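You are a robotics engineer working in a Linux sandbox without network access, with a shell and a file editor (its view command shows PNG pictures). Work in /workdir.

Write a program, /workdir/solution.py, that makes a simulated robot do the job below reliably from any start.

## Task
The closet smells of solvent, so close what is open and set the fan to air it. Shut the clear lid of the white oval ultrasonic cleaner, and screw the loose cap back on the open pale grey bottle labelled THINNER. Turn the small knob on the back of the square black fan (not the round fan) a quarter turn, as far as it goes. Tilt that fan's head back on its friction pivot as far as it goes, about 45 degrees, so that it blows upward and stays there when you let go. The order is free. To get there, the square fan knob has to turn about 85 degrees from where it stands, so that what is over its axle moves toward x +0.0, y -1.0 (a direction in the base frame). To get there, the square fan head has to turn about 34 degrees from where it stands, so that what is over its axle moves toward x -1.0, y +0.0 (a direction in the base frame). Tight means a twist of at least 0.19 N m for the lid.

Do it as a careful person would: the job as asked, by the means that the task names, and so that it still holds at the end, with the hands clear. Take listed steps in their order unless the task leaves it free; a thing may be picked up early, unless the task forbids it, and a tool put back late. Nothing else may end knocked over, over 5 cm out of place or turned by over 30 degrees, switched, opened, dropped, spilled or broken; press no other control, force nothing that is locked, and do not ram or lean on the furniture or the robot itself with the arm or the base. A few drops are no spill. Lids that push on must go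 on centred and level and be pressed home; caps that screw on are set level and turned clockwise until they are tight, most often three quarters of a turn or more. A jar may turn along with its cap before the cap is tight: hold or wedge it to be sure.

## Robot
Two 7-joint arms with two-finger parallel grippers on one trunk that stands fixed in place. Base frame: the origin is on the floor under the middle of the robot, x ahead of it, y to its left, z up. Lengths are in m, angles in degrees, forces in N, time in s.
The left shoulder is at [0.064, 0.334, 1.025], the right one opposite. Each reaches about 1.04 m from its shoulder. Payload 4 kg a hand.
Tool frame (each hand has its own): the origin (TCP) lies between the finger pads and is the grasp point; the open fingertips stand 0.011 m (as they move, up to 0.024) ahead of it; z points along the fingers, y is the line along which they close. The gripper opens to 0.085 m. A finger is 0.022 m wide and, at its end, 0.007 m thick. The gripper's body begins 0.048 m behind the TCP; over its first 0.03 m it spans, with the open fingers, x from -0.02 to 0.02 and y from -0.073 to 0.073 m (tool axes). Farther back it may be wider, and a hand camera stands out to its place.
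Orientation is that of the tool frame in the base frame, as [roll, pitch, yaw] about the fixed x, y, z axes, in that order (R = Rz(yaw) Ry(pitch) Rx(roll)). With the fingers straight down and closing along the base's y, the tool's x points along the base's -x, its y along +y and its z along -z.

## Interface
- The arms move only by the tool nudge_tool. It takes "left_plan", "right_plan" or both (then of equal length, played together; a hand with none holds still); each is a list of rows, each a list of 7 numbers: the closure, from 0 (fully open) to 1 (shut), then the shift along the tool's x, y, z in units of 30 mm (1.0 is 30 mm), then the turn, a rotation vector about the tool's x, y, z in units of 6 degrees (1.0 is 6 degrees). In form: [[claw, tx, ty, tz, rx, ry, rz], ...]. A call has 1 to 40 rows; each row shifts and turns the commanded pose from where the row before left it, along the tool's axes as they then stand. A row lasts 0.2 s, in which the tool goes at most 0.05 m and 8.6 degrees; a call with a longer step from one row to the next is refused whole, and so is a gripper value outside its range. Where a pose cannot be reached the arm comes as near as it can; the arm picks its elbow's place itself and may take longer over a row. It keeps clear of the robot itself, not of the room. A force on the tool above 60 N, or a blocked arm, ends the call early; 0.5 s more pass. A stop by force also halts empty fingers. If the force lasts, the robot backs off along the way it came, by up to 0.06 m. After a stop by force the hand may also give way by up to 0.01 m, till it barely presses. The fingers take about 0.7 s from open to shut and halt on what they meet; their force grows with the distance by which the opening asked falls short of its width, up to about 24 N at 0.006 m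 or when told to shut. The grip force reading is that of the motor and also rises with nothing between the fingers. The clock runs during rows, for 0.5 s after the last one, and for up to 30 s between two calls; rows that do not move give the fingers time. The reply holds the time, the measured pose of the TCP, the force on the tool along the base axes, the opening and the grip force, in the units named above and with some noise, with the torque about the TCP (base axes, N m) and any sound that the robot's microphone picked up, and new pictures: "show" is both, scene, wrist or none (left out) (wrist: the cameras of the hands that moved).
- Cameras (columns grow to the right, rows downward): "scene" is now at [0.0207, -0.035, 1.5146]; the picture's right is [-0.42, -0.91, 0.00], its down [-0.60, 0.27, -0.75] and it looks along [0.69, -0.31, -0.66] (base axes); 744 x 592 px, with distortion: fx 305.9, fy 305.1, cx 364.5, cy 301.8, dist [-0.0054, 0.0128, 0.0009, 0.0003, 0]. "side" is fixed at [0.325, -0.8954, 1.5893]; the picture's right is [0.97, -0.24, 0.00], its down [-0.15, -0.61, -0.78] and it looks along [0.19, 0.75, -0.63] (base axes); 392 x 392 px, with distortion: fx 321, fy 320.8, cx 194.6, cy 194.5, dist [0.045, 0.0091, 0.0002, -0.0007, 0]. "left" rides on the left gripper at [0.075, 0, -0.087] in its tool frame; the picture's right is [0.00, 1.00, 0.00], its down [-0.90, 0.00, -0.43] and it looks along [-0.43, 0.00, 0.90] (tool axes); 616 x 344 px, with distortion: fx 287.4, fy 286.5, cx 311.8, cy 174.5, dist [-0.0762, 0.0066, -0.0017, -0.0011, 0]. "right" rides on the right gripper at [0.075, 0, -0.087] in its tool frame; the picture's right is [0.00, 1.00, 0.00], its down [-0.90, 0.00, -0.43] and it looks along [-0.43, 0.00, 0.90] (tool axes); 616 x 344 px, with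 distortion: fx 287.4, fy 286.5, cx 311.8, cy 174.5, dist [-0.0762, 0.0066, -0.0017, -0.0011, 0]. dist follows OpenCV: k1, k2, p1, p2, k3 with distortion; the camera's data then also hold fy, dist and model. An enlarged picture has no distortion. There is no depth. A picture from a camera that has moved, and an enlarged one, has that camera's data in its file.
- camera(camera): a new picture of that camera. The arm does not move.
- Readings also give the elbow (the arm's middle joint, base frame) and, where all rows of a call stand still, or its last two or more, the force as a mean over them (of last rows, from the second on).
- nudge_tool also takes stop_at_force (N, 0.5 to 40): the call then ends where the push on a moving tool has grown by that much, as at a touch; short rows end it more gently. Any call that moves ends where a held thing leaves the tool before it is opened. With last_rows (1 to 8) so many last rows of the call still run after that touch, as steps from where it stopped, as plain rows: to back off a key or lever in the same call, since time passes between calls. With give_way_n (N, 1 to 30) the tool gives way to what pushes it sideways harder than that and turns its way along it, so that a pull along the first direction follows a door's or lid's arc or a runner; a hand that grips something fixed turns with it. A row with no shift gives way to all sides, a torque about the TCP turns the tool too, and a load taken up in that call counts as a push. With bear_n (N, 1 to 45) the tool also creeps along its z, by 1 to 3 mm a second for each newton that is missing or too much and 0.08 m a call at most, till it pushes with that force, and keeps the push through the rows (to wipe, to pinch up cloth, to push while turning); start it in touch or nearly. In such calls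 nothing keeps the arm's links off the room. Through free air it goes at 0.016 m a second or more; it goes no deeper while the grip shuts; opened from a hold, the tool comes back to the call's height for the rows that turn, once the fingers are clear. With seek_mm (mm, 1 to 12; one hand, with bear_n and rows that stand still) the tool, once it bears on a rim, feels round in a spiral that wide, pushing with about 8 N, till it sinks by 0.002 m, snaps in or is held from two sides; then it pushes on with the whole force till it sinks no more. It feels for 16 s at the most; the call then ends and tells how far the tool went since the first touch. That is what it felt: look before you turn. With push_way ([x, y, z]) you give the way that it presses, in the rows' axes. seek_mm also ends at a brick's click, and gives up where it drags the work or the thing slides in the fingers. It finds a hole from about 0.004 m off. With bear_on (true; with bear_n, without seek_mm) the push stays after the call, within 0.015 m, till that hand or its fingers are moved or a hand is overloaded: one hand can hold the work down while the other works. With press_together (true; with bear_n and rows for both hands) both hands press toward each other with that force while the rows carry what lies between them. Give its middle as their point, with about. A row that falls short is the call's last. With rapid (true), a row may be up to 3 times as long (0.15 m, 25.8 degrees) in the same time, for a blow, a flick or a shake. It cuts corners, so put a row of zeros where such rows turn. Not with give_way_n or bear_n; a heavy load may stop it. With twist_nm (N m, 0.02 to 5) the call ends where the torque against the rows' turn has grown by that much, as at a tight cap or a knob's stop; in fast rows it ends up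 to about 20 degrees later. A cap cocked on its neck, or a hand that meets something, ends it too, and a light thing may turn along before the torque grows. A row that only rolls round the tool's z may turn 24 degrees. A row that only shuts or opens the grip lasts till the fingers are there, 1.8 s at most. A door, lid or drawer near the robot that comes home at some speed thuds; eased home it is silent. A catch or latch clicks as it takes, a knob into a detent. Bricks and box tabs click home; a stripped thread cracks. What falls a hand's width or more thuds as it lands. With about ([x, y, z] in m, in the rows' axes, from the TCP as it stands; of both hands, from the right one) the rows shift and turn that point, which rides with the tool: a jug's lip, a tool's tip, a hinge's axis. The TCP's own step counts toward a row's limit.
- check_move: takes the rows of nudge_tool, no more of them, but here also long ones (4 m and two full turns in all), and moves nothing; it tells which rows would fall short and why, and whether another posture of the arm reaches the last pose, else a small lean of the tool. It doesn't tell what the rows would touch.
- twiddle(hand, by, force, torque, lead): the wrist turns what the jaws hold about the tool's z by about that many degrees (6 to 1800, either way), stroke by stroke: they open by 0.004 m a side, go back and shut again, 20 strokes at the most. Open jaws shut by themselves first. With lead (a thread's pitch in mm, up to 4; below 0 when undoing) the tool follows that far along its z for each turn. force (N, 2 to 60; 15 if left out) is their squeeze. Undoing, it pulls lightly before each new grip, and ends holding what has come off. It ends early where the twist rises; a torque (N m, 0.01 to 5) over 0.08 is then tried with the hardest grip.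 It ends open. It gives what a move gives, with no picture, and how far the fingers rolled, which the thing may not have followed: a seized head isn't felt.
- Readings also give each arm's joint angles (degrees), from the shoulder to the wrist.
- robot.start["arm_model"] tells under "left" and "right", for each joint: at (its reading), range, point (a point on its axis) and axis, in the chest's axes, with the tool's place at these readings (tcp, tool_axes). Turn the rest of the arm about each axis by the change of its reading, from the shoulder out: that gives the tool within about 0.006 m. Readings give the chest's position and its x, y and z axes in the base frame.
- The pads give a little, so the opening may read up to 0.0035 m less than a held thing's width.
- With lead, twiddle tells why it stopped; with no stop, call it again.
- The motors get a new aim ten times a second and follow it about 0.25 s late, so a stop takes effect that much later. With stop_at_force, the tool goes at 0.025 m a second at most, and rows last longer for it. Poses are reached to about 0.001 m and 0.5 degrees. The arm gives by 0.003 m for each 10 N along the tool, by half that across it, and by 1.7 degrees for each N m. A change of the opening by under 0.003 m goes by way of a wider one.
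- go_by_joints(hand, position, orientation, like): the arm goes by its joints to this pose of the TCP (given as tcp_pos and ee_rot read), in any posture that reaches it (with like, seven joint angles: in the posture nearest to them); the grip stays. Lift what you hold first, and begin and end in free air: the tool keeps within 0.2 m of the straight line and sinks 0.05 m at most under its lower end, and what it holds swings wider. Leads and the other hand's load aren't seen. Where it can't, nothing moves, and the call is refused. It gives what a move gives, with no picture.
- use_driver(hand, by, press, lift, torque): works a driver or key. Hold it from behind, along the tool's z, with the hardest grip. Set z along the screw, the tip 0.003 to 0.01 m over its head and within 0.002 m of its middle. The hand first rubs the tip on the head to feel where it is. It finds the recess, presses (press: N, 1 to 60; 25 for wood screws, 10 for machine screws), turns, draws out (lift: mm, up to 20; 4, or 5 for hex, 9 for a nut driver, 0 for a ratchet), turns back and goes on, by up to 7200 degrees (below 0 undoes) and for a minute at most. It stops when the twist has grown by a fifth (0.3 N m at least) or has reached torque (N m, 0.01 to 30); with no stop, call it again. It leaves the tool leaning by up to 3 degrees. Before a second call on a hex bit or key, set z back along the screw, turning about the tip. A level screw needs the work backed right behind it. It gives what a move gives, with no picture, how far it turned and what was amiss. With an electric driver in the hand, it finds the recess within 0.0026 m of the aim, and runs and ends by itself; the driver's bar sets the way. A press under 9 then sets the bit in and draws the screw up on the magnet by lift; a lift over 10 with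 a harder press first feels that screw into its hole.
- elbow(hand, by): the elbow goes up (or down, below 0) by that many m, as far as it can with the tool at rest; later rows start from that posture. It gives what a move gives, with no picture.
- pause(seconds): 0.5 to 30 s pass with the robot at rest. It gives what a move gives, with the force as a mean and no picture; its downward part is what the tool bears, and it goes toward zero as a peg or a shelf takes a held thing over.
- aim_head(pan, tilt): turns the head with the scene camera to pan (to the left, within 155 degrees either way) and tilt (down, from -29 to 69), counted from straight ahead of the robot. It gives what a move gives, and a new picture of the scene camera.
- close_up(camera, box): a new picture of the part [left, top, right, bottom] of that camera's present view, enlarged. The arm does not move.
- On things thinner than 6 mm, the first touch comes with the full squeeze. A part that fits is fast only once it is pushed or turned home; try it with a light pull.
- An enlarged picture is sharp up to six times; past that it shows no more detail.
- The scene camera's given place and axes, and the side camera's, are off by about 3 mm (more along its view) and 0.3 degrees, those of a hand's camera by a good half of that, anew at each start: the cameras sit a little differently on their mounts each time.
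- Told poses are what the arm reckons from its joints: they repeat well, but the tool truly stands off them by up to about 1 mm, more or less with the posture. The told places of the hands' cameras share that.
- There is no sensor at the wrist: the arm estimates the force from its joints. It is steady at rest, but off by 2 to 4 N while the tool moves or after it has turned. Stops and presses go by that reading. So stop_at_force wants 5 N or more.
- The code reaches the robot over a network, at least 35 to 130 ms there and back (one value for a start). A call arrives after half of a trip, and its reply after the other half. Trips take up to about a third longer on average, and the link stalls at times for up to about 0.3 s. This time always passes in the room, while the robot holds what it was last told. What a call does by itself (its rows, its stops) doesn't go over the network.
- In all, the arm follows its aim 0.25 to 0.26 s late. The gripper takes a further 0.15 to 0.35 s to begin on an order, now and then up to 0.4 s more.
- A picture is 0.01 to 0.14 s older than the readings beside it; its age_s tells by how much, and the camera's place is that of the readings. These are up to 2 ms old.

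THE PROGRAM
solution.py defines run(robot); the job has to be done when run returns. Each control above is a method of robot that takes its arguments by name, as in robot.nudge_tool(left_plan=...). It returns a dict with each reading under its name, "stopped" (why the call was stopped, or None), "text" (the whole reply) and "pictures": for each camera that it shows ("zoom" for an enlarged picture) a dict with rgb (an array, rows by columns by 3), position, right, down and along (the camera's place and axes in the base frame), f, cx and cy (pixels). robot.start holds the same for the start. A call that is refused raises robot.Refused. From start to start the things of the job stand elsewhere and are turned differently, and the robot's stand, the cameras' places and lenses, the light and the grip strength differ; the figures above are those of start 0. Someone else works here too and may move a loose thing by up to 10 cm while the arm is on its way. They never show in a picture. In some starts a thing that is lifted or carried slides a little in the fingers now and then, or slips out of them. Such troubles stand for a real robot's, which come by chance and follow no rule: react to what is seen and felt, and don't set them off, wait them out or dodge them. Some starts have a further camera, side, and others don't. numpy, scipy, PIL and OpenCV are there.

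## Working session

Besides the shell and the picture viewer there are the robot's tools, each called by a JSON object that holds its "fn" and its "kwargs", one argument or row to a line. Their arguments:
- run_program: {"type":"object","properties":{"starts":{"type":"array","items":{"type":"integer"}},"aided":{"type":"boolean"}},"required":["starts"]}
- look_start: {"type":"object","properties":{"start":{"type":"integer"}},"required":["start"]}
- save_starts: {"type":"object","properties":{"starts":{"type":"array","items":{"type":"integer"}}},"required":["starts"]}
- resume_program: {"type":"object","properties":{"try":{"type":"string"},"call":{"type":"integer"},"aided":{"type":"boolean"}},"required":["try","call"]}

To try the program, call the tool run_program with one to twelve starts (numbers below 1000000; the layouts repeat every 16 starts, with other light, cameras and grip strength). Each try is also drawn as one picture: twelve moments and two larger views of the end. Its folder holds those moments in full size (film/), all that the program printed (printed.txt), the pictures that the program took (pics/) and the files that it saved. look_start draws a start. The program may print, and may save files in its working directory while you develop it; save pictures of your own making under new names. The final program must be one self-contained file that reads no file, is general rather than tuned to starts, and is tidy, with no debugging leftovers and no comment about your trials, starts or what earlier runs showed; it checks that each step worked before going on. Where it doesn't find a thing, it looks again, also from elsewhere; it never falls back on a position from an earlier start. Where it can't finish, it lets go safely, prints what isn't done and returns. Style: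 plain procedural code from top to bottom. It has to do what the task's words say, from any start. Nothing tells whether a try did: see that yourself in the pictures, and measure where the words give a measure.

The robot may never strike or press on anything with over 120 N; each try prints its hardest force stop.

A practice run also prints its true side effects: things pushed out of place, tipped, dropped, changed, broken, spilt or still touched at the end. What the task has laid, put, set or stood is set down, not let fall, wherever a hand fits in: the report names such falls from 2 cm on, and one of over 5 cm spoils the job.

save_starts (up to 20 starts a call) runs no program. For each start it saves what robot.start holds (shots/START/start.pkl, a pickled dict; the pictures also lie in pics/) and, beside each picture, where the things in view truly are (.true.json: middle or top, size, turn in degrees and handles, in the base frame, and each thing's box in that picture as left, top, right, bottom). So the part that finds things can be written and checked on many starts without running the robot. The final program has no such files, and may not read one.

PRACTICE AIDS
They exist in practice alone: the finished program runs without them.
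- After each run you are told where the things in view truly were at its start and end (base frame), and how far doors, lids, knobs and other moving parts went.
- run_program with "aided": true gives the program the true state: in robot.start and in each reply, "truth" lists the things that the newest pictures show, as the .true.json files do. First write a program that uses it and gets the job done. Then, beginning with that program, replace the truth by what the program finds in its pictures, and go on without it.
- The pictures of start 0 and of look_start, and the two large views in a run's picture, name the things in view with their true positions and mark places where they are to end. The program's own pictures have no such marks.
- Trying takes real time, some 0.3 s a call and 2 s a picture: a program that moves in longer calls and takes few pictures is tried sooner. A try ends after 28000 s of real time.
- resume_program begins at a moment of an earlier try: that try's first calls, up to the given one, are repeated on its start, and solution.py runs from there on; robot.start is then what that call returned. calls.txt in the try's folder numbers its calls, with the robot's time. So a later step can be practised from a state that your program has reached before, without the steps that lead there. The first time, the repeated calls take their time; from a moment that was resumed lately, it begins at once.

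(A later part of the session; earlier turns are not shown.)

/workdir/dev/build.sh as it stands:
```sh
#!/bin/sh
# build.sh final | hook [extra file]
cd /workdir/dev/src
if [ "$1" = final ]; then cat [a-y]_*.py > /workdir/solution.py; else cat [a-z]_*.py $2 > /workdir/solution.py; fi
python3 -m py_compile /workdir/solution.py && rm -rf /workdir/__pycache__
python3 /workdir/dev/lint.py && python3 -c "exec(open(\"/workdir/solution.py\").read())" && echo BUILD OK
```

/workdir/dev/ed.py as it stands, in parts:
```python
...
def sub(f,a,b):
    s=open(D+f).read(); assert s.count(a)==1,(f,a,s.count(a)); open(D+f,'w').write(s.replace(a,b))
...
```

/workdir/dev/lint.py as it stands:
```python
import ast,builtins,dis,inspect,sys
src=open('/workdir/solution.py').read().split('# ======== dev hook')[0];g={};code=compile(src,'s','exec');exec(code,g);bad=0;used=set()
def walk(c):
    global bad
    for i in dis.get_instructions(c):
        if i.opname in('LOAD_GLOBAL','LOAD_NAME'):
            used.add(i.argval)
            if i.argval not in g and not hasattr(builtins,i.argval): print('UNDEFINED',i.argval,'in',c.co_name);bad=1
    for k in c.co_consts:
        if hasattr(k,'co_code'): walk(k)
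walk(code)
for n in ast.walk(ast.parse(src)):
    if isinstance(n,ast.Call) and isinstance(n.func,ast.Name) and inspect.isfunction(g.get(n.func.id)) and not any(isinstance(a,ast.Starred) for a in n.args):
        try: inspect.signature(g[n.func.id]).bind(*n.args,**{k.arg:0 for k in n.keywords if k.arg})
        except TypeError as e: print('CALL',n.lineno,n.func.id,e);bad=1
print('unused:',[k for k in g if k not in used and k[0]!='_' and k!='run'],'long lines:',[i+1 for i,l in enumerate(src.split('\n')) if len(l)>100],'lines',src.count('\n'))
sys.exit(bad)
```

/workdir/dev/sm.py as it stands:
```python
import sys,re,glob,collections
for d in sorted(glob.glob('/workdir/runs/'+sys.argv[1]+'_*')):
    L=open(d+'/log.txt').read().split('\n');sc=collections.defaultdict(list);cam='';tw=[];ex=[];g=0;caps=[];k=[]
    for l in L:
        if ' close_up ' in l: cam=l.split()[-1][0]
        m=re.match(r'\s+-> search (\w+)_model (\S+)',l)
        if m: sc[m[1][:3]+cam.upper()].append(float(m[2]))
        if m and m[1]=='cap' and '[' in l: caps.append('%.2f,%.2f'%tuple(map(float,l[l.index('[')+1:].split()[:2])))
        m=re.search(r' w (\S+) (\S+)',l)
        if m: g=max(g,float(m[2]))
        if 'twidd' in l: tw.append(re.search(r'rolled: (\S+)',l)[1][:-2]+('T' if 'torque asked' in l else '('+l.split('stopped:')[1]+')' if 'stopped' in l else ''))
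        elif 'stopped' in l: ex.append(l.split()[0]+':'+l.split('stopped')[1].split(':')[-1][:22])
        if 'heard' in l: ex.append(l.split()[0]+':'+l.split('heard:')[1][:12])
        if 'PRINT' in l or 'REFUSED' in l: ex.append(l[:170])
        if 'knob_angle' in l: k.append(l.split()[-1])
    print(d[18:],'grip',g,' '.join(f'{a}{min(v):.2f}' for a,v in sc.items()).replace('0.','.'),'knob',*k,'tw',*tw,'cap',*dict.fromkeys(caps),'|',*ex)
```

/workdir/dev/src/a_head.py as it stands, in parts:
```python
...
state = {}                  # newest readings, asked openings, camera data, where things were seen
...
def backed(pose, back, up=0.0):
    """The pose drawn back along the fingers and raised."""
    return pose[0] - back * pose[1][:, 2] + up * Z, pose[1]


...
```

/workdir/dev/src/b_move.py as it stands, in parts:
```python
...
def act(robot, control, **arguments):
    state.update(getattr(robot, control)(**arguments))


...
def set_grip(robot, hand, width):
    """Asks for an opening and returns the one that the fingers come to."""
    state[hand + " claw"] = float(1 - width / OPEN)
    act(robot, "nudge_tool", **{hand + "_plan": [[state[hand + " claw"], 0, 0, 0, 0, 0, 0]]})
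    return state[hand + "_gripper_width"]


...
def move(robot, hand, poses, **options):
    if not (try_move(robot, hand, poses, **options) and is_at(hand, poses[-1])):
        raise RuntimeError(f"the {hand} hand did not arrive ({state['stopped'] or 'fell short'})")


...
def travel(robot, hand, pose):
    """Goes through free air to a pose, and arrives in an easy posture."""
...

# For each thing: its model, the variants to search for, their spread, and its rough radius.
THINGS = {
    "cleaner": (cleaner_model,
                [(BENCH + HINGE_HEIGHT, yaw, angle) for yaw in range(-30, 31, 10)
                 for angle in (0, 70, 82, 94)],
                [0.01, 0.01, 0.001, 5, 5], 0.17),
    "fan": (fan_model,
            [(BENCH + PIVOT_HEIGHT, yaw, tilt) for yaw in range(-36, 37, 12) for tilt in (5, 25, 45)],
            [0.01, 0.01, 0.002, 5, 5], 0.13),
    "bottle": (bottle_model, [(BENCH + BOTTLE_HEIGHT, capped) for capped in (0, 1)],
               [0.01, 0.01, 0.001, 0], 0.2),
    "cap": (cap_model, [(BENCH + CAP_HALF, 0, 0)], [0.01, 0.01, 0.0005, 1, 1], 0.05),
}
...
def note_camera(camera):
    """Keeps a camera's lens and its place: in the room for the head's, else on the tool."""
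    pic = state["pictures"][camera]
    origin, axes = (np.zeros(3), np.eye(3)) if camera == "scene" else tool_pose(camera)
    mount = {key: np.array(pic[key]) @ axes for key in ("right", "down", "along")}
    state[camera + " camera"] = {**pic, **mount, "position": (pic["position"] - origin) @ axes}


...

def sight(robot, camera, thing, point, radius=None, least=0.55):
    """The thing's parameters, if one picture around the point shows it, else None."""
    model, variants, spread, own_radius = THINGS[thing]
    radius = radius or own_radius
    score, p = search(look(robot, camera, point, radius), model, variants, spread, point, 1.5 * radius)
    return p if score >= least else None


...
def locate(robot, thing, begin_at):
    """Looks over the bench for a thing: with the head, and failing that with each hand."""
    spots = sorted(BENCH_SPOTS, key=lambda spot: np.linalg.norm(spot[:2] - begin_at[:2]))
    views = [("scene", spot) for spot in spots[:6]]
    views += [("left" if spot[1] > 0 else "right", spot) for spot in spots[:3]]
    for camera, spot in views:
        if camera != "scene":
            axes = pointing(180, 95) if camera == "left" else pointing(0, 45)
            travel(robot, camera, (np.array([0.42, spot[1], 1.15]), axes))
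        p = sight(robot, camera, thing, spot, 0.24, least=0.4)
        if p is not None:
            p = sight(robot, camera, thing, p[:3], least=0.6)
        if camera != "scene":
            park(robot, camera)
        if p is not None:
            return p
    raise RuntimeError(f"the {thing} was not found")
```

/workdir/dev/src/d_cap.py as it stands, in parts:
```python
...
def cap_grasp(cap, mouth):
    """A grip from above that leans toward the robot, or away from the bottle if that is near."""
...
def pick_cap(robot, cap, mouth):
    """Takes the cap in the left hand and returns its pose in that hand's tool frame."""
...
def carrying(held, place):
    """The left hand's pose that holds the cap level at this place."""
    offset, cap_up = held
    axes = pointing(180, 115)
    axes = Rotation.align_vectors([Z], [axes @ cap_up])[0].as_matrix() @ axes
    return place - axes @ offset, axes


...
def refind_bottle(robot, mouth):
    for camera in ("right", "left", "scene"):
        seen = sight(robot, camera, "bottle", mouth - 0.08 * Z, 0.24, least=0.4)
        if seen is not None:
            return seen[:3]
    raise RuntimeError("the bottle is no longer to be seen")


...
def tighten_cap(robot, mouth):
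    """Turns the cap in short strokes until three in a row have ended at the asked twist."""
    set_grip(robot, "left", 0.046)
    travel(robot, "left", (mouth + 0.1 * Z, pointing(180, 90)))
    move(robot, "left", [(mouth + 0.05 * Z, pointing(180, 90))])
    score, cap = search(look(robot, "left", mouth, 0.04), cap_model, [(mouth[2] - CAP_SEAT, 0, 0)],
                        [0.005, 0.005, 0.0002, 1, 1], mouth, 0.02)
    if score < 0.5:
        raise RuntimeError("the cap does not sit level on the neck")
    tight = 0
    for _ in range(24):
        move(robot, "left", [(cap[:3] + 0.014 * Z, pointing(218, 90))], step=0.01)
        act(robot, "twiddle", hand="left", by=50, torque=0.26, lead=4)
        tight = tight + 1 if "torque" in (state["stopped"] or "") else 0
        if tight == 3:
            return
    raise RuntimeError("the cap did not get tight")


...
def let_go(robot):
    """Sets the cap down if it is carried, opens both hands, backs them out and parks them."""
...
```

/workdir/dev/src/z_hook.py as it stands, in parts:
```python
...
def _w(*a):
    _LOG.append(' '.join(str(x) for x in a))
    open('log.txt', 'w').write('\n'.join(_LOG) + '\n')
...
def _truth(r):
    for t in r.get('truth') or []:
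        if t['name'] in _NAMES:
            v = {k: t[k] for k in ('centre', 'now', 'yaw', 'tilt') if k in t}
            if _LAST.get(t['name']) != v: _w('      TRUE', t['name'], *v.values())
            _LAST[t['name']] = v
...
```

```bash
cd /workdir/dev; cat > e1.py <<'EOF'
from ed import *
sub('b_move.py','def sight(robot, camera, thing, point, radius=None, least=0.55):','def sight(robot, camera, thing, point, radius=None):')
sub('b_move.py','model, variants, spread, own_radius = THINGS[thing]','model, variants, spread, own_radius, least = THINGS[thing]')
sub('b_move.py','# For each thing: its model, the variants to search for, their spread, and its rough radius.','# For each thing: its model, the variants to search for, their spread, its rough radius, and the\n# least quality of a true match.')
sub('b_move.py','[0.01, 0.01, 0.001, 5, 5], 0.17)','[0.01, 0.01, 0.001, 5, 5], 0.17, 0.48)')
sub('b_move.py','[0.01, 0.01, 0.002, 5, 5], 0.13)','[0.01, 0.01, 0.002, 5, 5], 0.13, 0.55)')
sub('b_move.py','[0.01, 0.01, 0.001, 0], 0.2)','[0.01, 0.01, 0.001, 0], 0.2, 0.42)')
sub('b_move.py','[0.01, 0.01, 0.0005, 1, 1], 0.05)','[0.01, 0.01, 0.0005, 1, 1], 0.05, 0.4)')
sub('b_move.py','''        p = sight(robot, camera, thing, spot, 0.24, least=0.4)
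        if p is not None:
            p = sight(robot, camera, thing, p[:3], least=0.6)''','''        p = sight(robot, camera, thing, spot, 0.24)
        if p is not None:
            p = sight(robot, camera, thing, p[:3])''')
sub('d_cap.py','0.24, least=0.4)','0.24)')
sub('d_cap.py','if score < 0.5:','if score < 0.4:')
EOF
python3 e1.py; cat t5.py; ./build.sh hook ../x1.py; python3 sm.py 015
```

```text
from tl import *
import collections,os
from multiprocessing import Pool
def job(run):
    out=[];rng=np.random.default_rng(0)
    for c,(cam,f,m,s,p) in zooms(run).items():
        if m not in('cap_model','bottle_model','neck_model'): continue
        pic=load(f);M=globals()[m]
        sp={'cap_model':[.01,.01,.0005,1,1],'bottle_model':[.01,.01,.001,0],'neck_model':[.005,.005,.0005]}[m]
        sil=lambda p,pic:(M(p,pic)[0],[])
        G=[]
        for i in range(60):
            g=p.copy();g[:3]=onto_plane(pic,rng.uniform(0,pic['rgb'].shape[1])+1j*rng.uniform(0,pic['rgb'].shape[0]),p[2]*Z,Z)
            if 0.02<np.linalg.norm(g[:2]-p[:2])<0.3: G.append(g)
        F=[refine([pic],M,g,sp,(8,6,5,4,3,2,2)) for g in G];F=[q for q in F if np.linalg.norm(q[:2]-p[:2])>0.015]
        out.append((m,cam+('Z' if pic['f']>1000 and cam=='scene' else ''),s,quality(pic,sil,p),max([quality(pic,M,q) for q in F]+[0]),max([quality(pic,sil,q) for q in F]+[0])))
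    return out
runs=[os.path.basename(d) for d in glob.glob(R+'01[356]_*')]
D=collections.defaultdict(list)
for o in Pool(4).map(job,runs):
    for r in o: D[r[:2]].append(r[2:])
for k,v in D.items(): v=np.array(v);print(k,len(v),'true min full/sil',v[:,:2].min(0).round(2),'false max',v[:,2:].max(0).round(2),'median',np.median(v[:,2:],0).round(2))
unused: [] long lines: [241, 349, 405, 411, 443, 452, 564, 672, 673, 706, 762] lines 809
BUILD OK
start1003 grip 24.2 cleS.68 cleR.90 fanS.95 fanR.93 botS.66 capS.73 capL.72 botR.57 necL.53 necR.65 knob 0.7 88.6 tw 50 50 50 50 50 2T 1T 2T cap 0.40,0.06 0.46,0.01 | 16: thud
start2019 grip 26.1 cleS.66 cleR.81 fanS.89 fanR.95 botS.85 capS.79 capL.81 botR.71 necL.68 necR.72 knob 0.3 90.7 tw 50 50 50 50 50 2T 2T 1T cap 0.50,0.11 0.54,0.05 | 16: thud
start30004 grip 33.3 cleS.68 cleR.80 fanS.97 fanR.97 botS.92 capS.85 capL.87 botR.59 necL.93 necR.70 knob -1.2 91.0 tw 50 50 50 50 50 2T 1T 1T cap 0.45,0.06 0.52,0.03 | 17: thud 79: the force on the tool
start4006 grip 32.1 cleS.65 cleR.84 fanS.89 fanR.94 botS.77 capS.78 capL.78 botR.57 necL.60 necR.64 knob -0.2 90.8 tw 50 50 50 50 50 2T 2T 2T cap 0.45,0.11 0.50,0.04 | 17: thud 79: the force on the tool
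start50009 grip 23.5 cleS.64 cleR.89 fanS.94 fanR.96 botS.86 capS.74 capL.70 botR.65 necL.84 necR.77 knob 2.7 91.6 tw 50 50 50 50 50 2T 2T 2T cap 0.45,0.11 0.51,0.04 | 16: thud 78: the force on the tool
start6007 grip 35.0 cleS.69 cleR.82 fanS.97 fanR.95 botS.84 capS.77 capL.74 botR.68 necL.90 necR.80 knob 0.0 92.4 tw 50 50 50 50 50 2T 1T 2T cap 0.50,0.06 0.54,0.01 | 16: thud 78: the force on the tool 82: the force on the tool
```

{"fn": "run_program", "kwargs": {
  "starts": [12,0,21],
  "aided": true
}}

```text
start 12: the program ran to its end; ended at 44 s after 22 calls; force stops 0; side effects: none; picture: runs/017_start12/film.png
truly, at the start (base frame, m): ultrasonic cleaner lid middle [0.868, -0.237, 0.99], turned to 94.0 degrees (shut 0.0, open 100.0); thinner bottle middle [0.529, 0.064, 0.894], turned 57.0 degrees; square fan knob middle [0.487, -0.479, 0.936], turned to 0.0 degrees (shut 0.0, open 90.0); square fan head middle [0.522, -0.52, 0.895], turned to 8.0 degrees (shut -30.0, open 45.0); support raft middle [0.69, 0.04, 1.294], turned -90.0 degrees; tapered printer hood middle [0.706, 0.082, 1.104], turned -91.0 degrees; support raft middle [0.67, 0.125, 1.279], turned -90.0 degrees; parts tray middle [0.7, 0.094, 1.277], turned -91.0 degrees; wash jar lid middle [0.672, -0.103, 0.887], turned -90.0 degrees; tapered printer clean button middle [0.601, 0.053, 0.849], slid to -0.0 (shut 0.0, open 0.002); tapered printer print button middle [0.602, 0.088, 0.849], slid to -0.0 (shut 0.0, open 0.002); plastic scraper middle [0.48, -0.159, 0.808], turned -148.0 degrees; drill bit card middle [0.805, -0.09, 1.304], turned -90.0 degrees; lid middle [0.45, 0.11, 0.811], turned -90.0 degrees; tapered printer power button middle [0.603, 0.123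, 0.849], slid to -0.0 (shut 0.0, open 0.002); tapered printer middle [0.706, 0.082, 1.015], turned -91.0 degrees
truly, at the end (base frame, m): ultrasonic cleaner lid middle [0.868, -0.237, 0.99], turned to 94.0 degrees (shut 0.0, open 100.0); thinner bottle middle [0.529, 0.064, 0.894], turned 57.0 degrees; square fan knob middle [0.487, -0.479, 0.936], turned to 0.0 degrees (shut 0.0, open 90.0); square fan head middle [0.522, -0.52, 0.895], turned to 8.0 degrees (shut -30.0, open 45.0); printed turret middle [0.454, 0.293, 0.816], turned -90.0 degrees; printed collar middle [0.467, 0.32, 0.809], turned 110.0 degrees; printed collar middle [0.441, 0.27, 0.808], turned 160.0 degrees; printed collar middle [0.496, 0.307, 0.814], turned 10.0 degrees; printed collar middle [0.46, 0.257, 0.812], turned 60.0 degrees; printed turret middle [0.489, 0.268, 0.818], turned -40.0 degrees; parts dish middle [0.478, 0.285, 0.808], turned -90.0 degrees; support raft middle [0.67, 0.125, 1.279], turned -90.0 degrees; support raft middle [0.715, 0.452, 1.259], turned -86.0 degrees; square fan middle [0.52, -0.52, 0.853], turned 90.0 degrees; wrapped screen middle [0.595, 0.515, 0.883], turned -89.0 degrees; printed collar middle [0.599, 0.337, 0.818], turned -90.0 degrees
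truly, parts that move: ultrasonic cleaner lid turns from 0 (shut) to 100 (open) degrees: 94 at the start, 94 to 94 on the way, 94 at the end; square fan knob turns from 0 (shut) to 90 (open) degrees: 0 at the start, 0 to 0 on the way, 0 at the end; square fan head turns from -30 (shut) to 45 (open) degrees: 8 at the start, 8 to 8 on the way, 8 at the end; tapered printer clean button slides from 0 (shut) to 2 (open) mm: -0 at the start, -0 to -0 on the way, -0 at the end; tapered printer print button slides from 0 (shut) to 2 (open) mm: -0 at the start, -0 to -0 on the way, -0 at the end; tapered printer power button slides from 0 (shut) to 2 (open) mm: -0 at the start, -0 to -0 on the way, -0 at the end

start 0: the program ran to its end; ended at 41 s after 22 calls; force stops 0; side effects: none; picture: runs/017_start0/film.png
truly, at the start (base frame, m): ultrasonic cleaner lid middle [0.868, -0.237, 0.99], turned to 94.0 degrees (shut 0.0, open 100.0); thinner bottle middle [0.546, 0.059, 0.894], turned -95.0 degrees; square fan knob middle [0.487, -0.479, 0.936], turned to 0.0 degrees (shut 0.0, open 90.0); square fan head middle [0.522, -0.52, 0.895], turned to 8.0 degrees (shut -30.0, open 45.0); support raft middle [0.69, 0.04, 1.294], turned -90.0 degrees; tapered printer hood middle [0.706, 0.082, 1.104], turned -91.0 degrees; support raft middle [0.67, 0.125, 1.279], turned -90.0 degrees; parts tray middle [0.7, 0.094, 1.277], turned -91.0 degrees; wash jar lid middle [0.672, -0.103, 0.887], turned -90.0 degrees; tapered printer clean button middle [0.601, 0.053, 0.849], slid to -0.0 (shut 0.0, open 0.002); plastic scraper middle [0.48, -0.159, 0.808], turned -148.0 degrees; drill bit card middle [0.805, -0.09, 1.304], turned -90.0 degrees; lid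 middle [0.45, 0.11, 0.811], turned -90.0 degrees; tapered printer power button middle [0.603, 0.123, 0.849], slid to -0.0 (shut 0.0, open 0.002); tapered printer middle [0.706, 0.082, 1.015], turned -91.0 degrees; wash jar middle [0.672, -0.103, 0.846], turned -90.0 degrees
truly, at the end (base frame, m): ultrasonic cleaner lid middle [0.868, -0.237, 0.99], turned to 94.0 degrees (shut 0.0, open 100.0); thinner bottle middle [0.546, 0.059, 0.894], turned -95.0 degrees; square fan knob middle [0.487, -0.479, 0.936], turned to 0.0 degrees (shut 0.0, open 90.0); square fan head middle [0.522, -0.52, 0.895], turned to 8.0 degrees (shut -30.0, open 45.0); printed turret middle [0.454, 0.293, 0.816], turned -90.0 degrees; printed collar middle [0.467, 0.32, 0.809], turned 110.0 degrees; printed collar middle [0.441, 0.27, 0.808], turned 160.0 degrees; printed collar middle [0.46, 0.257, 0.812], turned 60.0 degrees; printed collar middle [0.496, 0.307, 0.814], turned 10.0 degrees; printed turret middle [0.489, 0.268, 0.818], turned -40.0 degrees; parts dish middle [0.478, 0.285, 0.808], turned -90.0 degrees; support raft middle [0.67, 0.125, 1.279], turned -90.0 degrees; support raft middle [0.715, 0.452, 1.259], turned -86.0 degrees; wash basket middle [0.69, -0.79, 1.093], turned -100.0 degrees; square fan middle [0.52, -0.52, 0.853], turned 90.0 degrees; wrapped screen middle [0.595, 0.515, 0.883], turned -89.0 degrees
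truly, parts that move: ultrasonic cleaner lid turns from 0 (shut) to 100 (open) degrees: 94 at the start, 94 to 94 on the way, 94 at the end; square fan knob turns from 0 (shut) to 90 (open) degrees: 0 at the start, 0 to 0 on the way, 0 at the end; square fan head turns from -30 (shut) to 45 (open) degrees: 8 at the start, 8 to 8 on the way, 8 at the end; tapered printer clean button slides from 0 (shut) to 2 (open) mm: -0 at the start, -0 to -0 on the way, -0 at the end; tapered printer power button slides from 0 (shut) to 2 (open) mm: -0 at the start, -0 to -0 on the way, -0 at the end

start 21: the program ran to its end; ended at 44 s after 22 calls; force stops 0; side effects: none; picture: runs/017_start21/film.png
truly, at the start (base frame, m): ultrasonic cleaner lid middle [0.868, -0.287, 0.99], turned to 94.0 degrees (shut 0.0, open 100.0); thinner bottle middle [0.544, -0.012, 0.894], turned 112.0 degrees; square fan knob middle [0.487, -0.529, 0.936], turned to 0.0 degrees (shut 0.0, open 90.0); square fan head middle [0.522, -0.57, 0.895], turned to 8.0 degrees (shut -30.0, open 45.0); tapered printer hood middle [0.706, 0.032, 1.104], turned -91.0 degrees; support raft middle [0.67, 0.075, 1.279], turned -90.0 degrees; support raft middle [0.69, -0.01, 1.294], turned -90.0 degrees; parts tray middle [0.7, 0.044, 1.277], turned -91.0 degrees; tapered printer clean button middle [0.601, 0.003, 0.849], slid to -0.0 (shut 0.0, open 0.002); tapered printer print button middle [0.602, 0.038, 0.849], slid to -0.0 (shut 0.0, open 0.002); tapered printer power button middle [0.603, 0.073, 0.849], slid to -0.0 (shut 0.0, open 0.002); lid middle [0.45, 0.06, 0.811], turned -90.0 degrees; dust blower middle [0.534, -0.409, 0.832], turned -152.0 degrees; parts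 lifter middle [0.454, -0.376, 0.808], turned -166.0 degrees; tapered printer middle [0.706, 0.032, 1.015], turned -91.0 degrees; wash jar lid middle [0.672, -0.153, 0.887], turned -90.0 degrees
truly, at the end (base frame, m): ultrasonic cleaner lid middle [0.868, -0.287, 0.99], turned to 94.0 degrees (shut 0.0, open 100.0); thinner bottle middle [0.544, -0.012, 0.894], turned 112.0 degrees; square fan knob middle [0.487, -0.529, 0.936], turned to 0.0 degrees (shut 0.0, open 90.0); square fan head middle [0.522, -0.57, 0.895], turned to 8.0 degrees (shut -30.0, open 45.0); support raft middle [0.715, 0.402, 1.259], turned -86.0 degrees; printed turret middle [0.454, 0.243, 0.816], turned -90.0 degrees; printed collar middle [0.467, 0.27, 0.809], turned 110.0 degrees; printed collar middle [0.496, 0.257, 0.814], turned 10.0 degrees; printed collar middle [0.441, 0.22, 0.808], turned 160.0 degrees; wrapped screen middle [0.595, 0.465, 0.883], turned -89.0 degrees; printed collar middle [0.46, 0.207, 0.812], turned 60.0 degrees; printed turret middle [0.489, 0.218, 0.818], turned -40.0 degrees; parts dish middle [0.478, 0.235, 0.808], turned -90.0 degrees; drying tray middle [0.725, 0.476, 1.235], turned -90.0 degrees; wrapped steel tray middle [0.586, 0.47, 0.866], turned -90.0 degrees; support raft middle [0.7, 0.515, 1.248], turned -86.0 degrees
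truly, parts that move: ultrasonic cleaner lid turns from 0 (shut) to 100 (open) degrees: 94 at the start, 94 to 94 on the way, 94 at the end; square fan knob turns from 0 (shut) to 90 (open) degrees: 0 at the start, 0 to 0 on the way, 0 at the end; square fan head turns from -30 (shut) to 45 (open) degrees: 8 at the start, 8 to 8 on the way, 8 at the end; tapered printer clean button slides from 0 (shut) to 2 (open) mm: -0 at the start, -0 to -0 on the way, -0 at the end; tapered printer print button slides from 0 (shut) to 2 (open) mm: -0 at the start, -0 to -0 on the way, -0 at the end; tapered printer power button slides from 0 (shut) to 2 (open) mm: -0 at the start, -0 to -0 on the way, -0 at the end
```

```bash
cd /workdir; tail -22 runs/017_start12/log.txt | cut -c1-220; ls runs/017_start12/pics
```

```text
9 go_by l 0 t 20.9 p [0.4186, 0.1124, 1.0512] r [-179.9, 24.9, -179.9] F [-2.0, 3.9, -1.0] Mz -0.41 0.18 w 0.0551 0.1 q [39, 3, -4, 107, 21, 52, 125]
10 nudge l 5 t 22.5 p [0.4188, 0.1128, 0.8816] r [179.7, 25.2, 179.8] F [-1.5, 2.2, 2.1] Mz -0.21 0.16 w 0.0551 0.1 q [49, 19, 7, 126, 44, 20, 97]
11 close_up left
   -> search cap_model 0.52 [0.4475 0.1094 0.8118 0.2037 0.88  ]
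12 nudge l 9 t 25.9 p [0.4426, 0.11, 0.8266] r [-179.6, 24.7, -179.9] F [-2.3, 1.5, -2.0] Mz -0.21 0.21 w 0.0551 0.0 q [53, 29, 17, 126, 52, 8, 89]
13 nudge l 1 t 27.8 p [0.4425, 0.1102, 0.8264] r [-179.7, 24.8, -180.0] F [-1.7, 1.4, -2.3] Mz -0.11 0.2 w 0.031 25.8 q [53, 29, 17, 127, 52, 8, 89]
      TRUE lid [0.45, 0.111, 0.811] -90.0 0
14 nudge l 9 t 30.3 p [0.4376, 0.1086, 1.0572] r [179.8, 25.1, 179.8] F [-1.1, 1.0, -3.9] Mz -0.12 0.21 w 0.031 25.6 q [35, 5, -7, 104, 21, 53, 127]
      TRUE lid [0.446, 0.11, 1.042] -90.0 1
15 nudge l 6 t 32.2 p [0.4442, 0.1131, 0.8551] r [-179.5, 25.7, -179.7] F [-1.2, 2.0, -3.2] Mz -0.16 0.19 w 0.031 26.3 q [49, 24, 11, 126, 50, 14, 92]
      TRUE lid [0.452, 0.114, 0.84] -90.0 1
DROP 0.03
16 nudge l 1 t 33.4 p [0.444, 0.113, 0.8553] r [-179.5, 25.7, -179.6] F [-0.8, 1.9, -2.8] Mz -0.23 0.2 w 0.036 0.1 q [49, 24, 11, 126, 50, 14, 92]
      TRUE lid [0.461, 0.108, 0.811] -98.0 0
== let_go
17 nudge l 1 t 34.8 p [0.444, 0.113, 0.8553] r [-179.5, 25.7, -179.6] F [-0.7, 1.9, -2.9] Mz -0.21 0.19 w 0.058 0.0 q [49, 24, 11, 126, 50, 14, 92]
18 nudge l 5 t 36.4 p [0.4184, 0.1135, 0.9094] r [-179.4, 25.7, -179.6] F [-0.1, 0.7, -3.2] Mz -0.02 0.2 w 0.058 0.0 q [45, 15, 1, 125, 41, 25, 101]
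19 nudge l 5 t 38.0 p [0.4177, 0.114, 1.0803] r [-179.3, 25.6, -179.6] F [-0.5, 1.4, -2.8] Mz 0.0 0.18 w 0.058 0.1 q [38, 1, -5, 104, 20, 56, 127]
20 go_by l 0 t 40.7 p [0.4001, 0.3194, 1.1504] r [179.8, 0.0, -135.2] F [1.5, -0.3, -0.6] Mz 0.16 0.14 w 0.058 0.2 q [2, 3, 1, 83, 0, 92, 133]
21 pause l 0 t 43.4 p [0.4, 0.3194, 1.1502] r [179.8, 0.1, -135.2] F [1.3, 0.0, -0.9] Mz 0.09 0.15 w 0.058 0.0 q [2, 3, 1, 83, 0, 92, 133]
22 camera scene
CAP []
000_left.json
000_left.png
000_right.json
000_right.png
000_scene.json
000_scene.png
000_side.json
000_side.png
004_scene.json
004_scene.png
005_zoom.json
005_zoom.png
006_zoom.json
006_zoom.png
007_zoom.json
007_zoom.png
008_zoom.json
008_zoom.png
013_zoom.json
013_zoom.png
027_scene.json
027_scene.png
```

View /workdir/runs/017_start12/film.png

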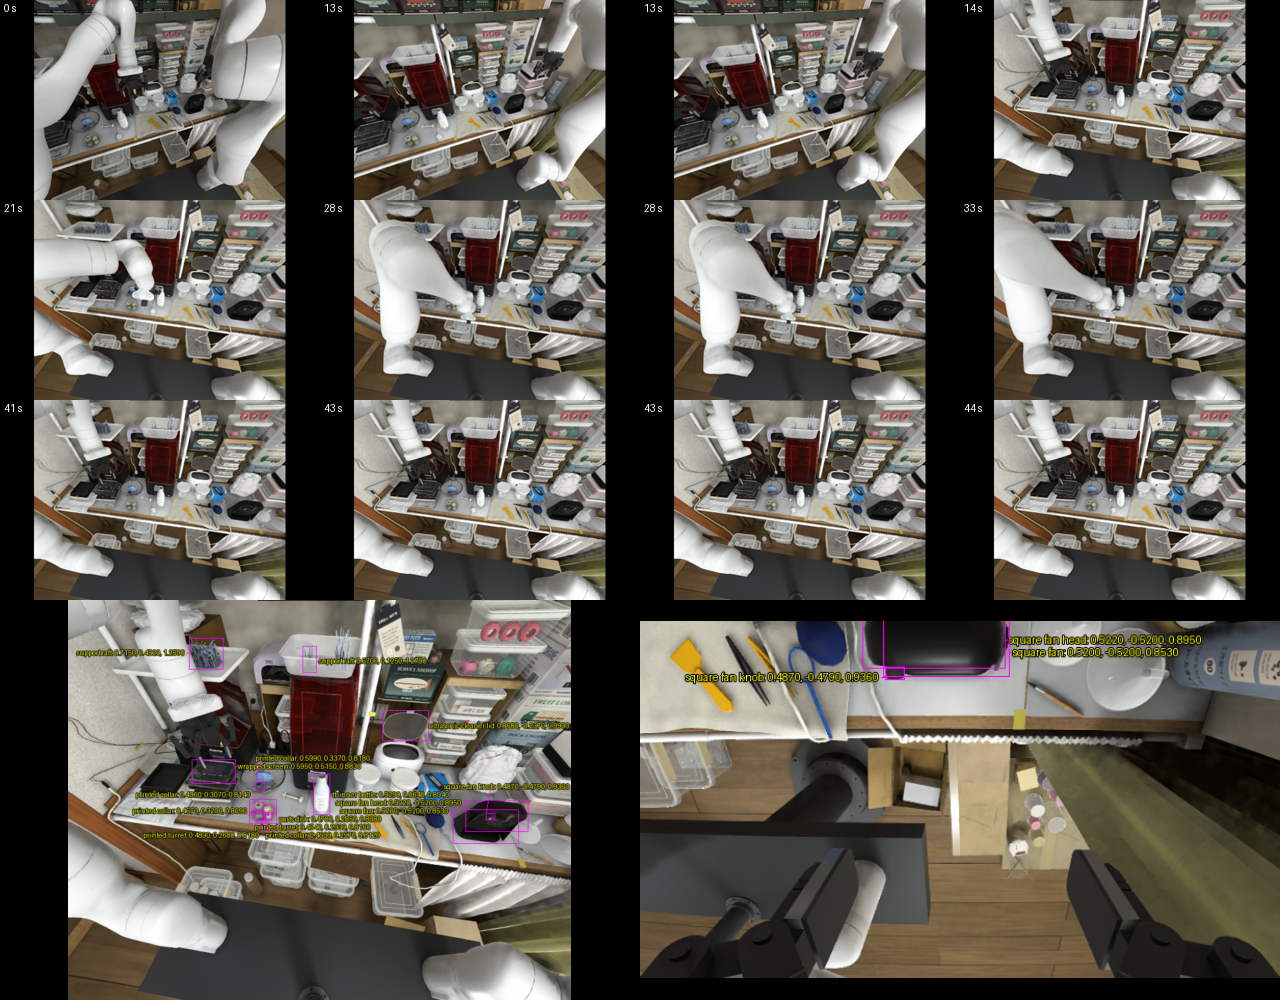

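```bash
cd /workdir/dev; cat > x1.py <<'EOF'

def _begin(robot):
    state.clear()
    state.update(robot.start, **{"left claw": 0.0, "right claw": 0.0})
    for camera in ("scene", "left", "right"):
        note_camera(camera)
    _truth(robot.start)
    let_go(robot)
def _cap(robot):
    act(robot, "pause", seconds=3)
    act(robot, "camera", camera="left")
    t = [t for t in state["truth"] if t["name"] == "lid"]
    _w("CAP", t)
    return t[0] if t else None
def run(robot):
    _begin(robot)
    mouth = locate(robot, "bottle", np.array([0.5, 0.05]))[:3]
    cap = locate(robot, "cap", mouth)
    home = cap[:3].copy()
    for h in (0.06, 0.1, 0.15, 0.22, 0.22, None):
        held = pick_cap(robot, cap, mouth)
        move(robot, "left", [carrying(held, home + h * Z if h else mouth + [-0.03, 0.015, 0.05])])
        _w("DROP", h)
        set_grip(robot, "left", 0.036)
        state.pop("cap taken at")
        t = _cap(robot)
        let_go(robot)
        sight(robot, "scene", "cap", home, 0.24)
        if t is None: return
        cap = np.r_[t["centre"], 0, 0]
        sight(robot, "scene", "cap", cap[:3])
        if t.get("tilt", 0) > 20: 
            g = cap_grasp(cap, mouth)
            travel(robot, "left", backed(g, 0.06, 0.17)); move(robot, "left", [backed(g, 0.06)])
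            sight(robot, "left", "cap", cap[:3])
            return
EOF
./build.sh hook ../x1.py
```

```text
unused: [] long lines: [241, 349, 405, 411, 443, 452, 564, 672, 673, 706, 762] lines 809
BUILD OK
```

{"fn": "run_program", "kwargs": {
  "starts": [12,0,21],
  "aided": true
}}

```text
start 12: the program ran to its end; ended at 50 s after 27 calls; force stops 0; side effects: none; picture: runs/018_start12/film.png
truly, at the start (base frame, m): ultrasonic cleaner lid middle [0.868, -0.237, 0.99], turned to 94.0 degrees (shut 0.0, open 100.0); thinner bottle middle [0.529, 0.064, 0.894], turned 57.0 degrees; square fan knob middle [0.487, -0.479, 0.936], turned to 0.0 degrees (shut 0.0, open 90.0); square fan head middle [0.522, -0.52, 0.895], turned to 8.0 degrees (shut -30.0, open 45.0); support raft middle [0.69, 0.04, 1.294], turned -90.0 degrees; tapered printer hood middle [0.706, 0.082, 1.104], turned -91.0 degrees; support raft middle [0.67, 0.125, 1.279], turned -90.0 degrees; parts tray middle [0.7, 0.094, 1.277], turned -91.0 degrees; wash jar lid middle [0.672, -0.103, 0.887], turned -90.0 degrees; tapered printer clean button middle [0.601, 0.053, 0.849], slid to -0.0 (shut 0.0, open 0.002); tapered printer print button middle [0.602, 0.088, 0.849], slid to -0.0 (shut 0.0, open 0.002); plastic scraper middle [0.48, -0.159, 0.808], turned -148.0 degrees; drill bit card middle [0.805, -0.09, 1.304], turned -90.0 degrees; lid middle [0.45, 0.11, 0.811], turned -90.0 degrees; tapered printer power button middle [0.603, 0.123, 0.849], slid to -0.0 (shut 0.0, open 0.002); tapered printer middle [0.706, 0.082, 1.015], turned -91.0 degrees
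truly, at the end (base frame, m): ultrasonic cleaner lid middle [0.868, -0.237, 0.99], turned to 94.0 degrees (shut 0.0, open 100.0); thinner bottle middle [0.529, 0.064, 0.894], turned 57.0 degrees; square fan knob middle [0.487, -0.479, 0.936], turned to 0.0 degrees (shut 0.0, open 90.0); square fan head middle [0.522, -0.52, 0.895], turned to 8.0 degrees (shut -30.0, open 45.0); lid middle [0.498, -0.002, 0.814], turned -150.0 degrees; plastic scraper middle [0.48, -0.159, 0.808], turned -148.0 degrees; tapered printer print button middle [0.602, 0.088, 0.849], slid to -0.0 (shut 0.0, open 0.002); nozzle case middle [0.5, 0.158, 0.808], turned -102.0 degrees; tapered printer power button middle [0.603, 0.123, 0.849], slid to -0.0 (shut 0.0, open 0.002); hand towel middle [0.498, -0.197, 0.803], its own corners [[0.402, -0.003, 0.805], [0.381, -0.362, 0.793], [0.583, -0.387, 0.803], [0.606, -0.027, 0.803]], 100% lying open; printed paddle middle [0.568, 0.187, 0.808], turned -102.0 degrees; wash jar lid middle [0.672, -0.103, 0.887], turned -90.0 degrees; wash jar middle [0.672, -0.103, 0.846], turned -90.0 degrees; black tweezers leg middle [0.496, -0.226, 0.808], turned to -0.0 degrees (shut 0.0, open 2.0); tweezers middle [0.489, -0.234, 0.808], turned -158.0 degrees; airbrush trigger middle [0.564, -0.245, 0.824], slid to -0.0 (shut 0.0, open 0.003)
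truly, parts that move: ultrasonic cleaner lid turns from 0 (shut) to 100 (open) degrees: 94 at the start, 94 to 94 on the way, 94 at the end; square fan knob turns from 0 (shut) to 90 (open) degrees: 0 at the start, 0 to 0 on the way, 0 at the end; square fan head turns from -30 (shut) to 45 (open) degrees: 8 at the start, 8 to 8 on the way, 8 at the end; tapered printer clean button slides from 0 (shut) to 2 (open) mm: -0 at the start, -0 to -0 on the way, -0 at the end; tapered printer print button slides from 0 (shut) to 2 (open) mm: -0 at the start, -0 to -0 on the way, -0 at the end; tapered printer power button slides from 0 (shut) to 2 (open) mm: -0 at the start, -0 to -0 on the way, -0 at the end; black tweezers leg turns from 0 (shut) to 2 (open) degrees: -0 at the start, -0 to -0 on the way, -0 at the end; airbrush trigger slides from 0 (shut) to 3 (open) mm: -0 at the start, -0 to -0 on the way, -0 at the end

start 0: the program ran to its end; ended at 99 s after 57 calls; force stops 0; side effects: thinner/cap on the floor; picture: runs/018_start0/film.png
truly, at the start (base frame, m): ultrasonic cleaner lid middle [0.868, -0.237, 0.99], turned to 94.0 degrees (shut 0.0, open 100.0); thinner bottle middle [0.546, 0.059, 0.894], turned -95.0 degrees; square fan knob middle [0.487, -0.479, 0.936], turned to 0.0 degrees (shut 0.0, open 90.0); square fan head middle [0.522, -0.52, 0.895], turned to 8.0 degrees (shut -30.0, open 45.0); support raft middle [0.69, 0.04, 1.294], turned -90.0 degrees; tapered printer hood middle [0.706, 0.082, 1.104], turned -91.0 degrees; support raft middle [0.67, 0.125, 1.279], turned -90.0 degrees; parts tray middle [0.7, 0.094, 1.277], turned -91.0 degrees; wash jar lid middle [0.672, -0.103, 0.887], turned -90.0 degrees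; tapered printer clean button middle [0.601, 0.053, 0.849], slid to -0.0 (shut 0.0, open 0.002); plastic scraper middle [0.48, -0.159, 0.808], turned -148.0 degrees; drill bit card middle [0.805, -0.09, 1.304], turned -90.0 degrees; lid middle [0.45, 0.11, 0.811], turned -90.0 degrees; tapered printer power button middle [0.603, 0.123, 0.849], slid to -0.0 (shut 0.0, open 0.002); tapered printer middle [0.706, 0.082, 1.015], turned -91.0 degrees; wash jar middle [0.672, -0.103, 0.846], turned -90.0 degrees
truly, at the end (base frame, m): ultrasonic cleaner lid middle [0.868, -0.237, 0.99], turned to 94.0 degrees (shut 0.0, open 100.0); thinner bottle middle [0.546, 0.059, 0.894], turned -95.0 degrees; square fan knob middle [0.487, -0.479, 0.936], turned to 0.0 degrees (shut 0.0, open 90.0); square fan head middle [0.522, -0.52, 0.895], turned to 8.0 degrees (shut -30.0, open 45.0); printed turret middle [0.454, 0.293, 0.816], turned -90.0 degrees; printed collar middle [0.467, 0.32, 0.809], turned 110.0 degrees; printed collar middle [0.441, 0.27, 0.808], turned 160.0 degrees; printed collar middle [0.46, 0.257, 0.812], turned 60.0 degrees; printed collar middle [0.496, 0.307, 0.814], turned 10.0 degrees; printed turret middle [0.489, 0.268, 0.818], turned -40.0 degrees; parts dish middle [0.478, 0.285, 0.808], turned -90.0 degrees; support raft middle [0.67, 0.125, 1.279], turned -90.0 degrees; support raft middle [0.715, 0.452, 1.259], turned -86.0 degrees; wash basket middle [0.69, -0.79, 1.093], turned -100.0 degrees; square fan middle [0.52, -0.52, 0.853], turned 90.0 degrees; wrapped screen middle [0.595, 0.515, 0.883], turned -89.0 degrees
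truly, parts that move: ultrasonic cleaner lid turns from 0 (shut) to 100 (open) degrees: 94 at the start, 94 to 94 on the way, 94 at the end; square fan knob turns from 0 (shut) to 90 (open) degrees: 0 at the start, 0 to 0 on the way, 0 at the end; square fan head turns from -30 (shut) to 45 (open) degrees: 8 at the start, 8 to 8 on the way, 8 at the end; tapered printer clean button slides from 0 (shut) to 2 (open) mm: -0 at the start, -0 to -0 on the way, -0 at the end; tapered printer power button slides from 0 (shut) to 2 (open) mm: -0 at the start, -0 to -0 on the way, -0 at the end; tapered printer print button slides from 0 (shut) to 2 (open) mm: -0 at the start, -0 to -0 on the way, -0 at the end; black tweezers leg turns from 0 (shut) to 2 (open) degrees: -0 at the start, -0 to -0 on the way, -0 at the end; yellow tweezers leg turns from 0 (shut) to 2 (open) degrees: -0 at the start, -0 to -0 on the way, -0 at the end

start 21: the program ran to its end; ended at 69 s after 40 calls; force stops 0; side effects: thinner/cap on the floor; picture: runs/018_start21/film.png
truly, at the start (base frame, m): ultrasonic cleaner lid middle [0.868, -0.287, 0.99], turned to 94.0 degrees (shut 0.0, open 100.0); thinner bottle middle [0.544, -0.012, 0.894], turned 112.0 degrees; square fan knob middle [0.487, -0.529, 0.936], turned to 0.0 degrees (shut 0.0, open 90.0); square fan head middle [0.522, -0.57, 0.895], turned to 8.0 degrees (shut -30.0, open 45.0); tapered printer hood middle [0.706, 0.032, 1.104], turned -91.0 degrees; support raft middle [0.67, 0.075, 1.279], turned -90.0 degrees; support raft middle [0.69, -0.01, 1.294], turned -90.0 degrees; parts tray middle [0.7, 0.044, 1.277], turned -91.0 degrees; tapered printer clean button middle [0.601, 0.003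, 0.849], slid to -0.0 (shut 0.0, open 0.002); tapered printer print button middle [0.602, 0.038, 0.849], slid to -0.0 (shut 0.0, open 0.002); tapered printer power button middle [0.603, 0.073, 0.849], slid to -0.0 (shut 0.0, open 0.002); lid middle [0.45, 0.06, 0.811], turned -90.0 degrees; dust blower middle [0.534, -0.409, 0.832], turned -152.0 degrees; parts lifter middle [0.454, -0.376, 0.808], turned -166.0 degrees; tapered printer middle [0.706, 0.032, 1.015], turned -91.0 degrees; wash jar lid middle [0.672, -0.153, 0.887], turned -90.0 degrees
truly, at the end (base frame, m): ultrasonic cleaner lid middle [0.868, -0.287, 0.99], turned to 94.0 degrees (shut 0.0, open 100.0); thinner bottle middle [0.544, -0.012, 0.894], turned 112.0 degrees; square fan knob middle [0.487, -0.529, 0.936], turned to 0.0 degrees (shut 0.0, open 90.0); square fan head middle [0.522, -0.57, 0.895], turned to 8.0 degrees (shut -30.0, open 45.0); support raft middle [0.715, 0.402, 1.259], turned -86.0 degrees; printed turret middle [0.454, 0.243, 0.816], turned -90.0 degrees; printed collar middle [0.467, 0.27, 0.809], turned 110.0 degrees; printed collar middle [0.496, 0.257, 0.814], turned 10.0 degrees; printed collar middle [0.441, 0.22, 0.808], turned 160.0 degrees; wrapped screen middle [0.595, 0.465, 0.883], turned -89.0 degrees; printed collar middle [0.46, 0.207, 0.812], turned 60.0 degrees; printed turret middle [0.489, 0.218, 0.818], turned -40.0 degrees; parts dish middle [0.478, 0.235, 0.808], turned -90.0 degrees; drying tray middle [0.725, 0.476, 1.235], turned -90.0 degrees; wrapped steel tray middle [0.586, 0.47, 0.866], turned -90.0 degrees; support raft middle [0.7, 0.515, 1.248], turned -86.0 degrees
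truly, parts that move: ultrasonic cleaner lid turns from 0 (shut) to 100 (open) degrees: 94 at the start, 94 to 94 on the way, 94 at the end; square fan knob turns from 0 (shut) to 90 (open) degrees: 0 at the start, 0 to 0 on the way, 0 at the end; square fan head turns from -30 (shut) to 45 (open) degrees: 8 at the start, 8 to 8 on the way, 8 at the end; tapered printer clean button slides from 0 (shut) to 2 (open) mm: -0 at the start, -0 to -0 on the way, -0 at the end; tapered printer print button slides from 0 (shut) to 2 (open) mm: -0 at the start, -0 to -0 on the way, -0 at the end; tapered printer power button slides from 0 (shut) to 2 (open) mm: -0 at the start, -0 to -0 on the way, -0 at the end
```

```bash
cd /workdir; for d in runs/018_*; do echo $d; grep -E "DROP|CAP|heard|search cap" $d/log.txt | cut -c1-200; done
```

```text
runs/018_start0
   -> search cap_model 0.82 [0.4495 0.1124 0.811  0.0031 0.0848]
   -> search cap_model 0.75 [ 0.4491  0.1121  0.8109  0.2498 -0.0534]
   -> search cap_model 0.75 [0.4525 0.111  0.811  0.0218 0.1088]
DROP 0.06
CAP [{'name': 'lid', 'centre': [0.448, 0.112, 0.811], 'size': [0.031, 0.031, 0.022], 'yaw': -90.0, 'tilt': 0, 'foot_top_z': [0.8, 0.822]}]
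   -> search cap_model 0.85 [ 0.447   0.1147  0.811  -0.0242  0.041 ]
   -> search cap_model 0.81 [ 0.4466  0.1147  0.8109  0.1415 -0.022 ]
   -> search cap_model 0.72 [0.4499 0.1134 0.8111 0.0717 0.1046]
DROP 0.1
33 nudge l 1 t 58.5 p [0.4448, 0.1118, 0.9264] r [-180.0, 25.0, -179.9] F [-1.4, 0.6, 0.7] Mz -0.23 -0.17 w 0.036 0.1 q [39, 15, -1, 119, 34, 29, 111] heard: thud
CAP [{'name': 'lid', 'centre': [0.446, -0.057, 0.816], 'size': [0.031, 0.031, 0.022], 'yaw': -104.0, 'tilt': 1, 'foot_top_z': [0.805, 0.828]}]
   -> search cap_model 0.75 [ 0.45   -0.0548  0.811  -0.0429  0.2241]
   -> search cap_model 0.69 [ 0.4496 -0.0548  0.811  -0.2154  0.3823]
   -> search cap_model 0.57 [ 0.4555 -0.0567  0.8114 -0.977  -0.7998]
DROP 0.15
50 nudge l 1 t 88.5 p [0.445, 0.1104, 0.9782] r [179.2, 23.7, 179.5] F [-1.4, 1.2, 0.6] Mz -0.15 -0.02 w 0.0364 0.0 q [39, 11, 0, 112, 24, 40, 123] heard: thud, thud, thud
CAP []
   -> search cap_model 0.47 [ 0.7175  0.0764  0.811   0.1078 -0.4928]
runs/018_start12
   -> search cap_model 0.84 [0.4496 0.1128 0.811  0.0213 0.1121]
   -> search cap_model 0.82 [0.4492 0.1126 0.8109 0.2456 0.0048]
   -> search cap_model 0.56 [0.4474 0.1092 0.8121 0.235  1.0144]
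DROP 0.06
CAP [{'name': 'lid', 'centre': [0.498, -0.002, 0.814], 'size': [0.031, 0.031, 0.022], 'yaw': -150.0, 'tilt': 167, 'foot_top_z': [0.799, 0.83]}]
   -> search cap_model 0.79 [ 0.5006  0.0006  0.811  -0.3975  0.0469]
   -> search cap_model 0.56 [ 0.5     0.0014  0.811  -0.7326  0.0706]
   -> search cap_model 0.61 [ 0.4995 -0.0033  0.811  -0.9276 -0.2845]
runs/018_start21
   -> search cap_model 0.74 [0.4486 0.0574 0.811  0.0032 0.1495]
   -> search cap_model 0.76 [0.4485 0.0573 0.8109 0.1224 0.085 ]
   -> search cap_model 0.78 [ 0.4498  0.0592  0.8121 -0.4701  0.0326]
DROP 0.06
CAP [{'name': 'lid', 'centre': [0.45, 0.058, 0.811], 'size': [0.031, 0.031, 0.022], 'yaw': -91.0, 'tilt': 0, 'foot_top_z': [0.8, 0.822]}]
   -> search cap_model 0.85 [ 0.4482  0.055   0.811  -0.0394  0.0513]
   -> search cap_model 0.79 [0.4479 0.0548 0.8109 0.0035 0.0143]
   -> search cap_model 0.74 [ 0.4493  0.0566  0.8118 -0.3096 -0.2064]
DROP 0.1
33 nudge l 1 t 58.5 p [0.4438, 0.057, 0.9258] r [179.9, 24.5, 179.9] F [0.3, 1.7, 0.4] Mz -0.2 -0.01 w 0.0355 0.1 q [46, 19, 0, 112, 32, 34, 108] heard: thud
34 pause l 0 t 62.1 p [0.4438, 0.057, 0.9257] r [179.9, 24.5, 179.9] F [0.4, 1.5, 0.9] Mz -0.2 -0.04 w 0.0355 0.1 q [46, 19, 0, 112, 32, 34, 108] heard: thud, thud, thud
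CAP []
   -> search cap_model 0.43 [ 0.7136 -0.0237  0.811   0.0368 -0.5241]
```

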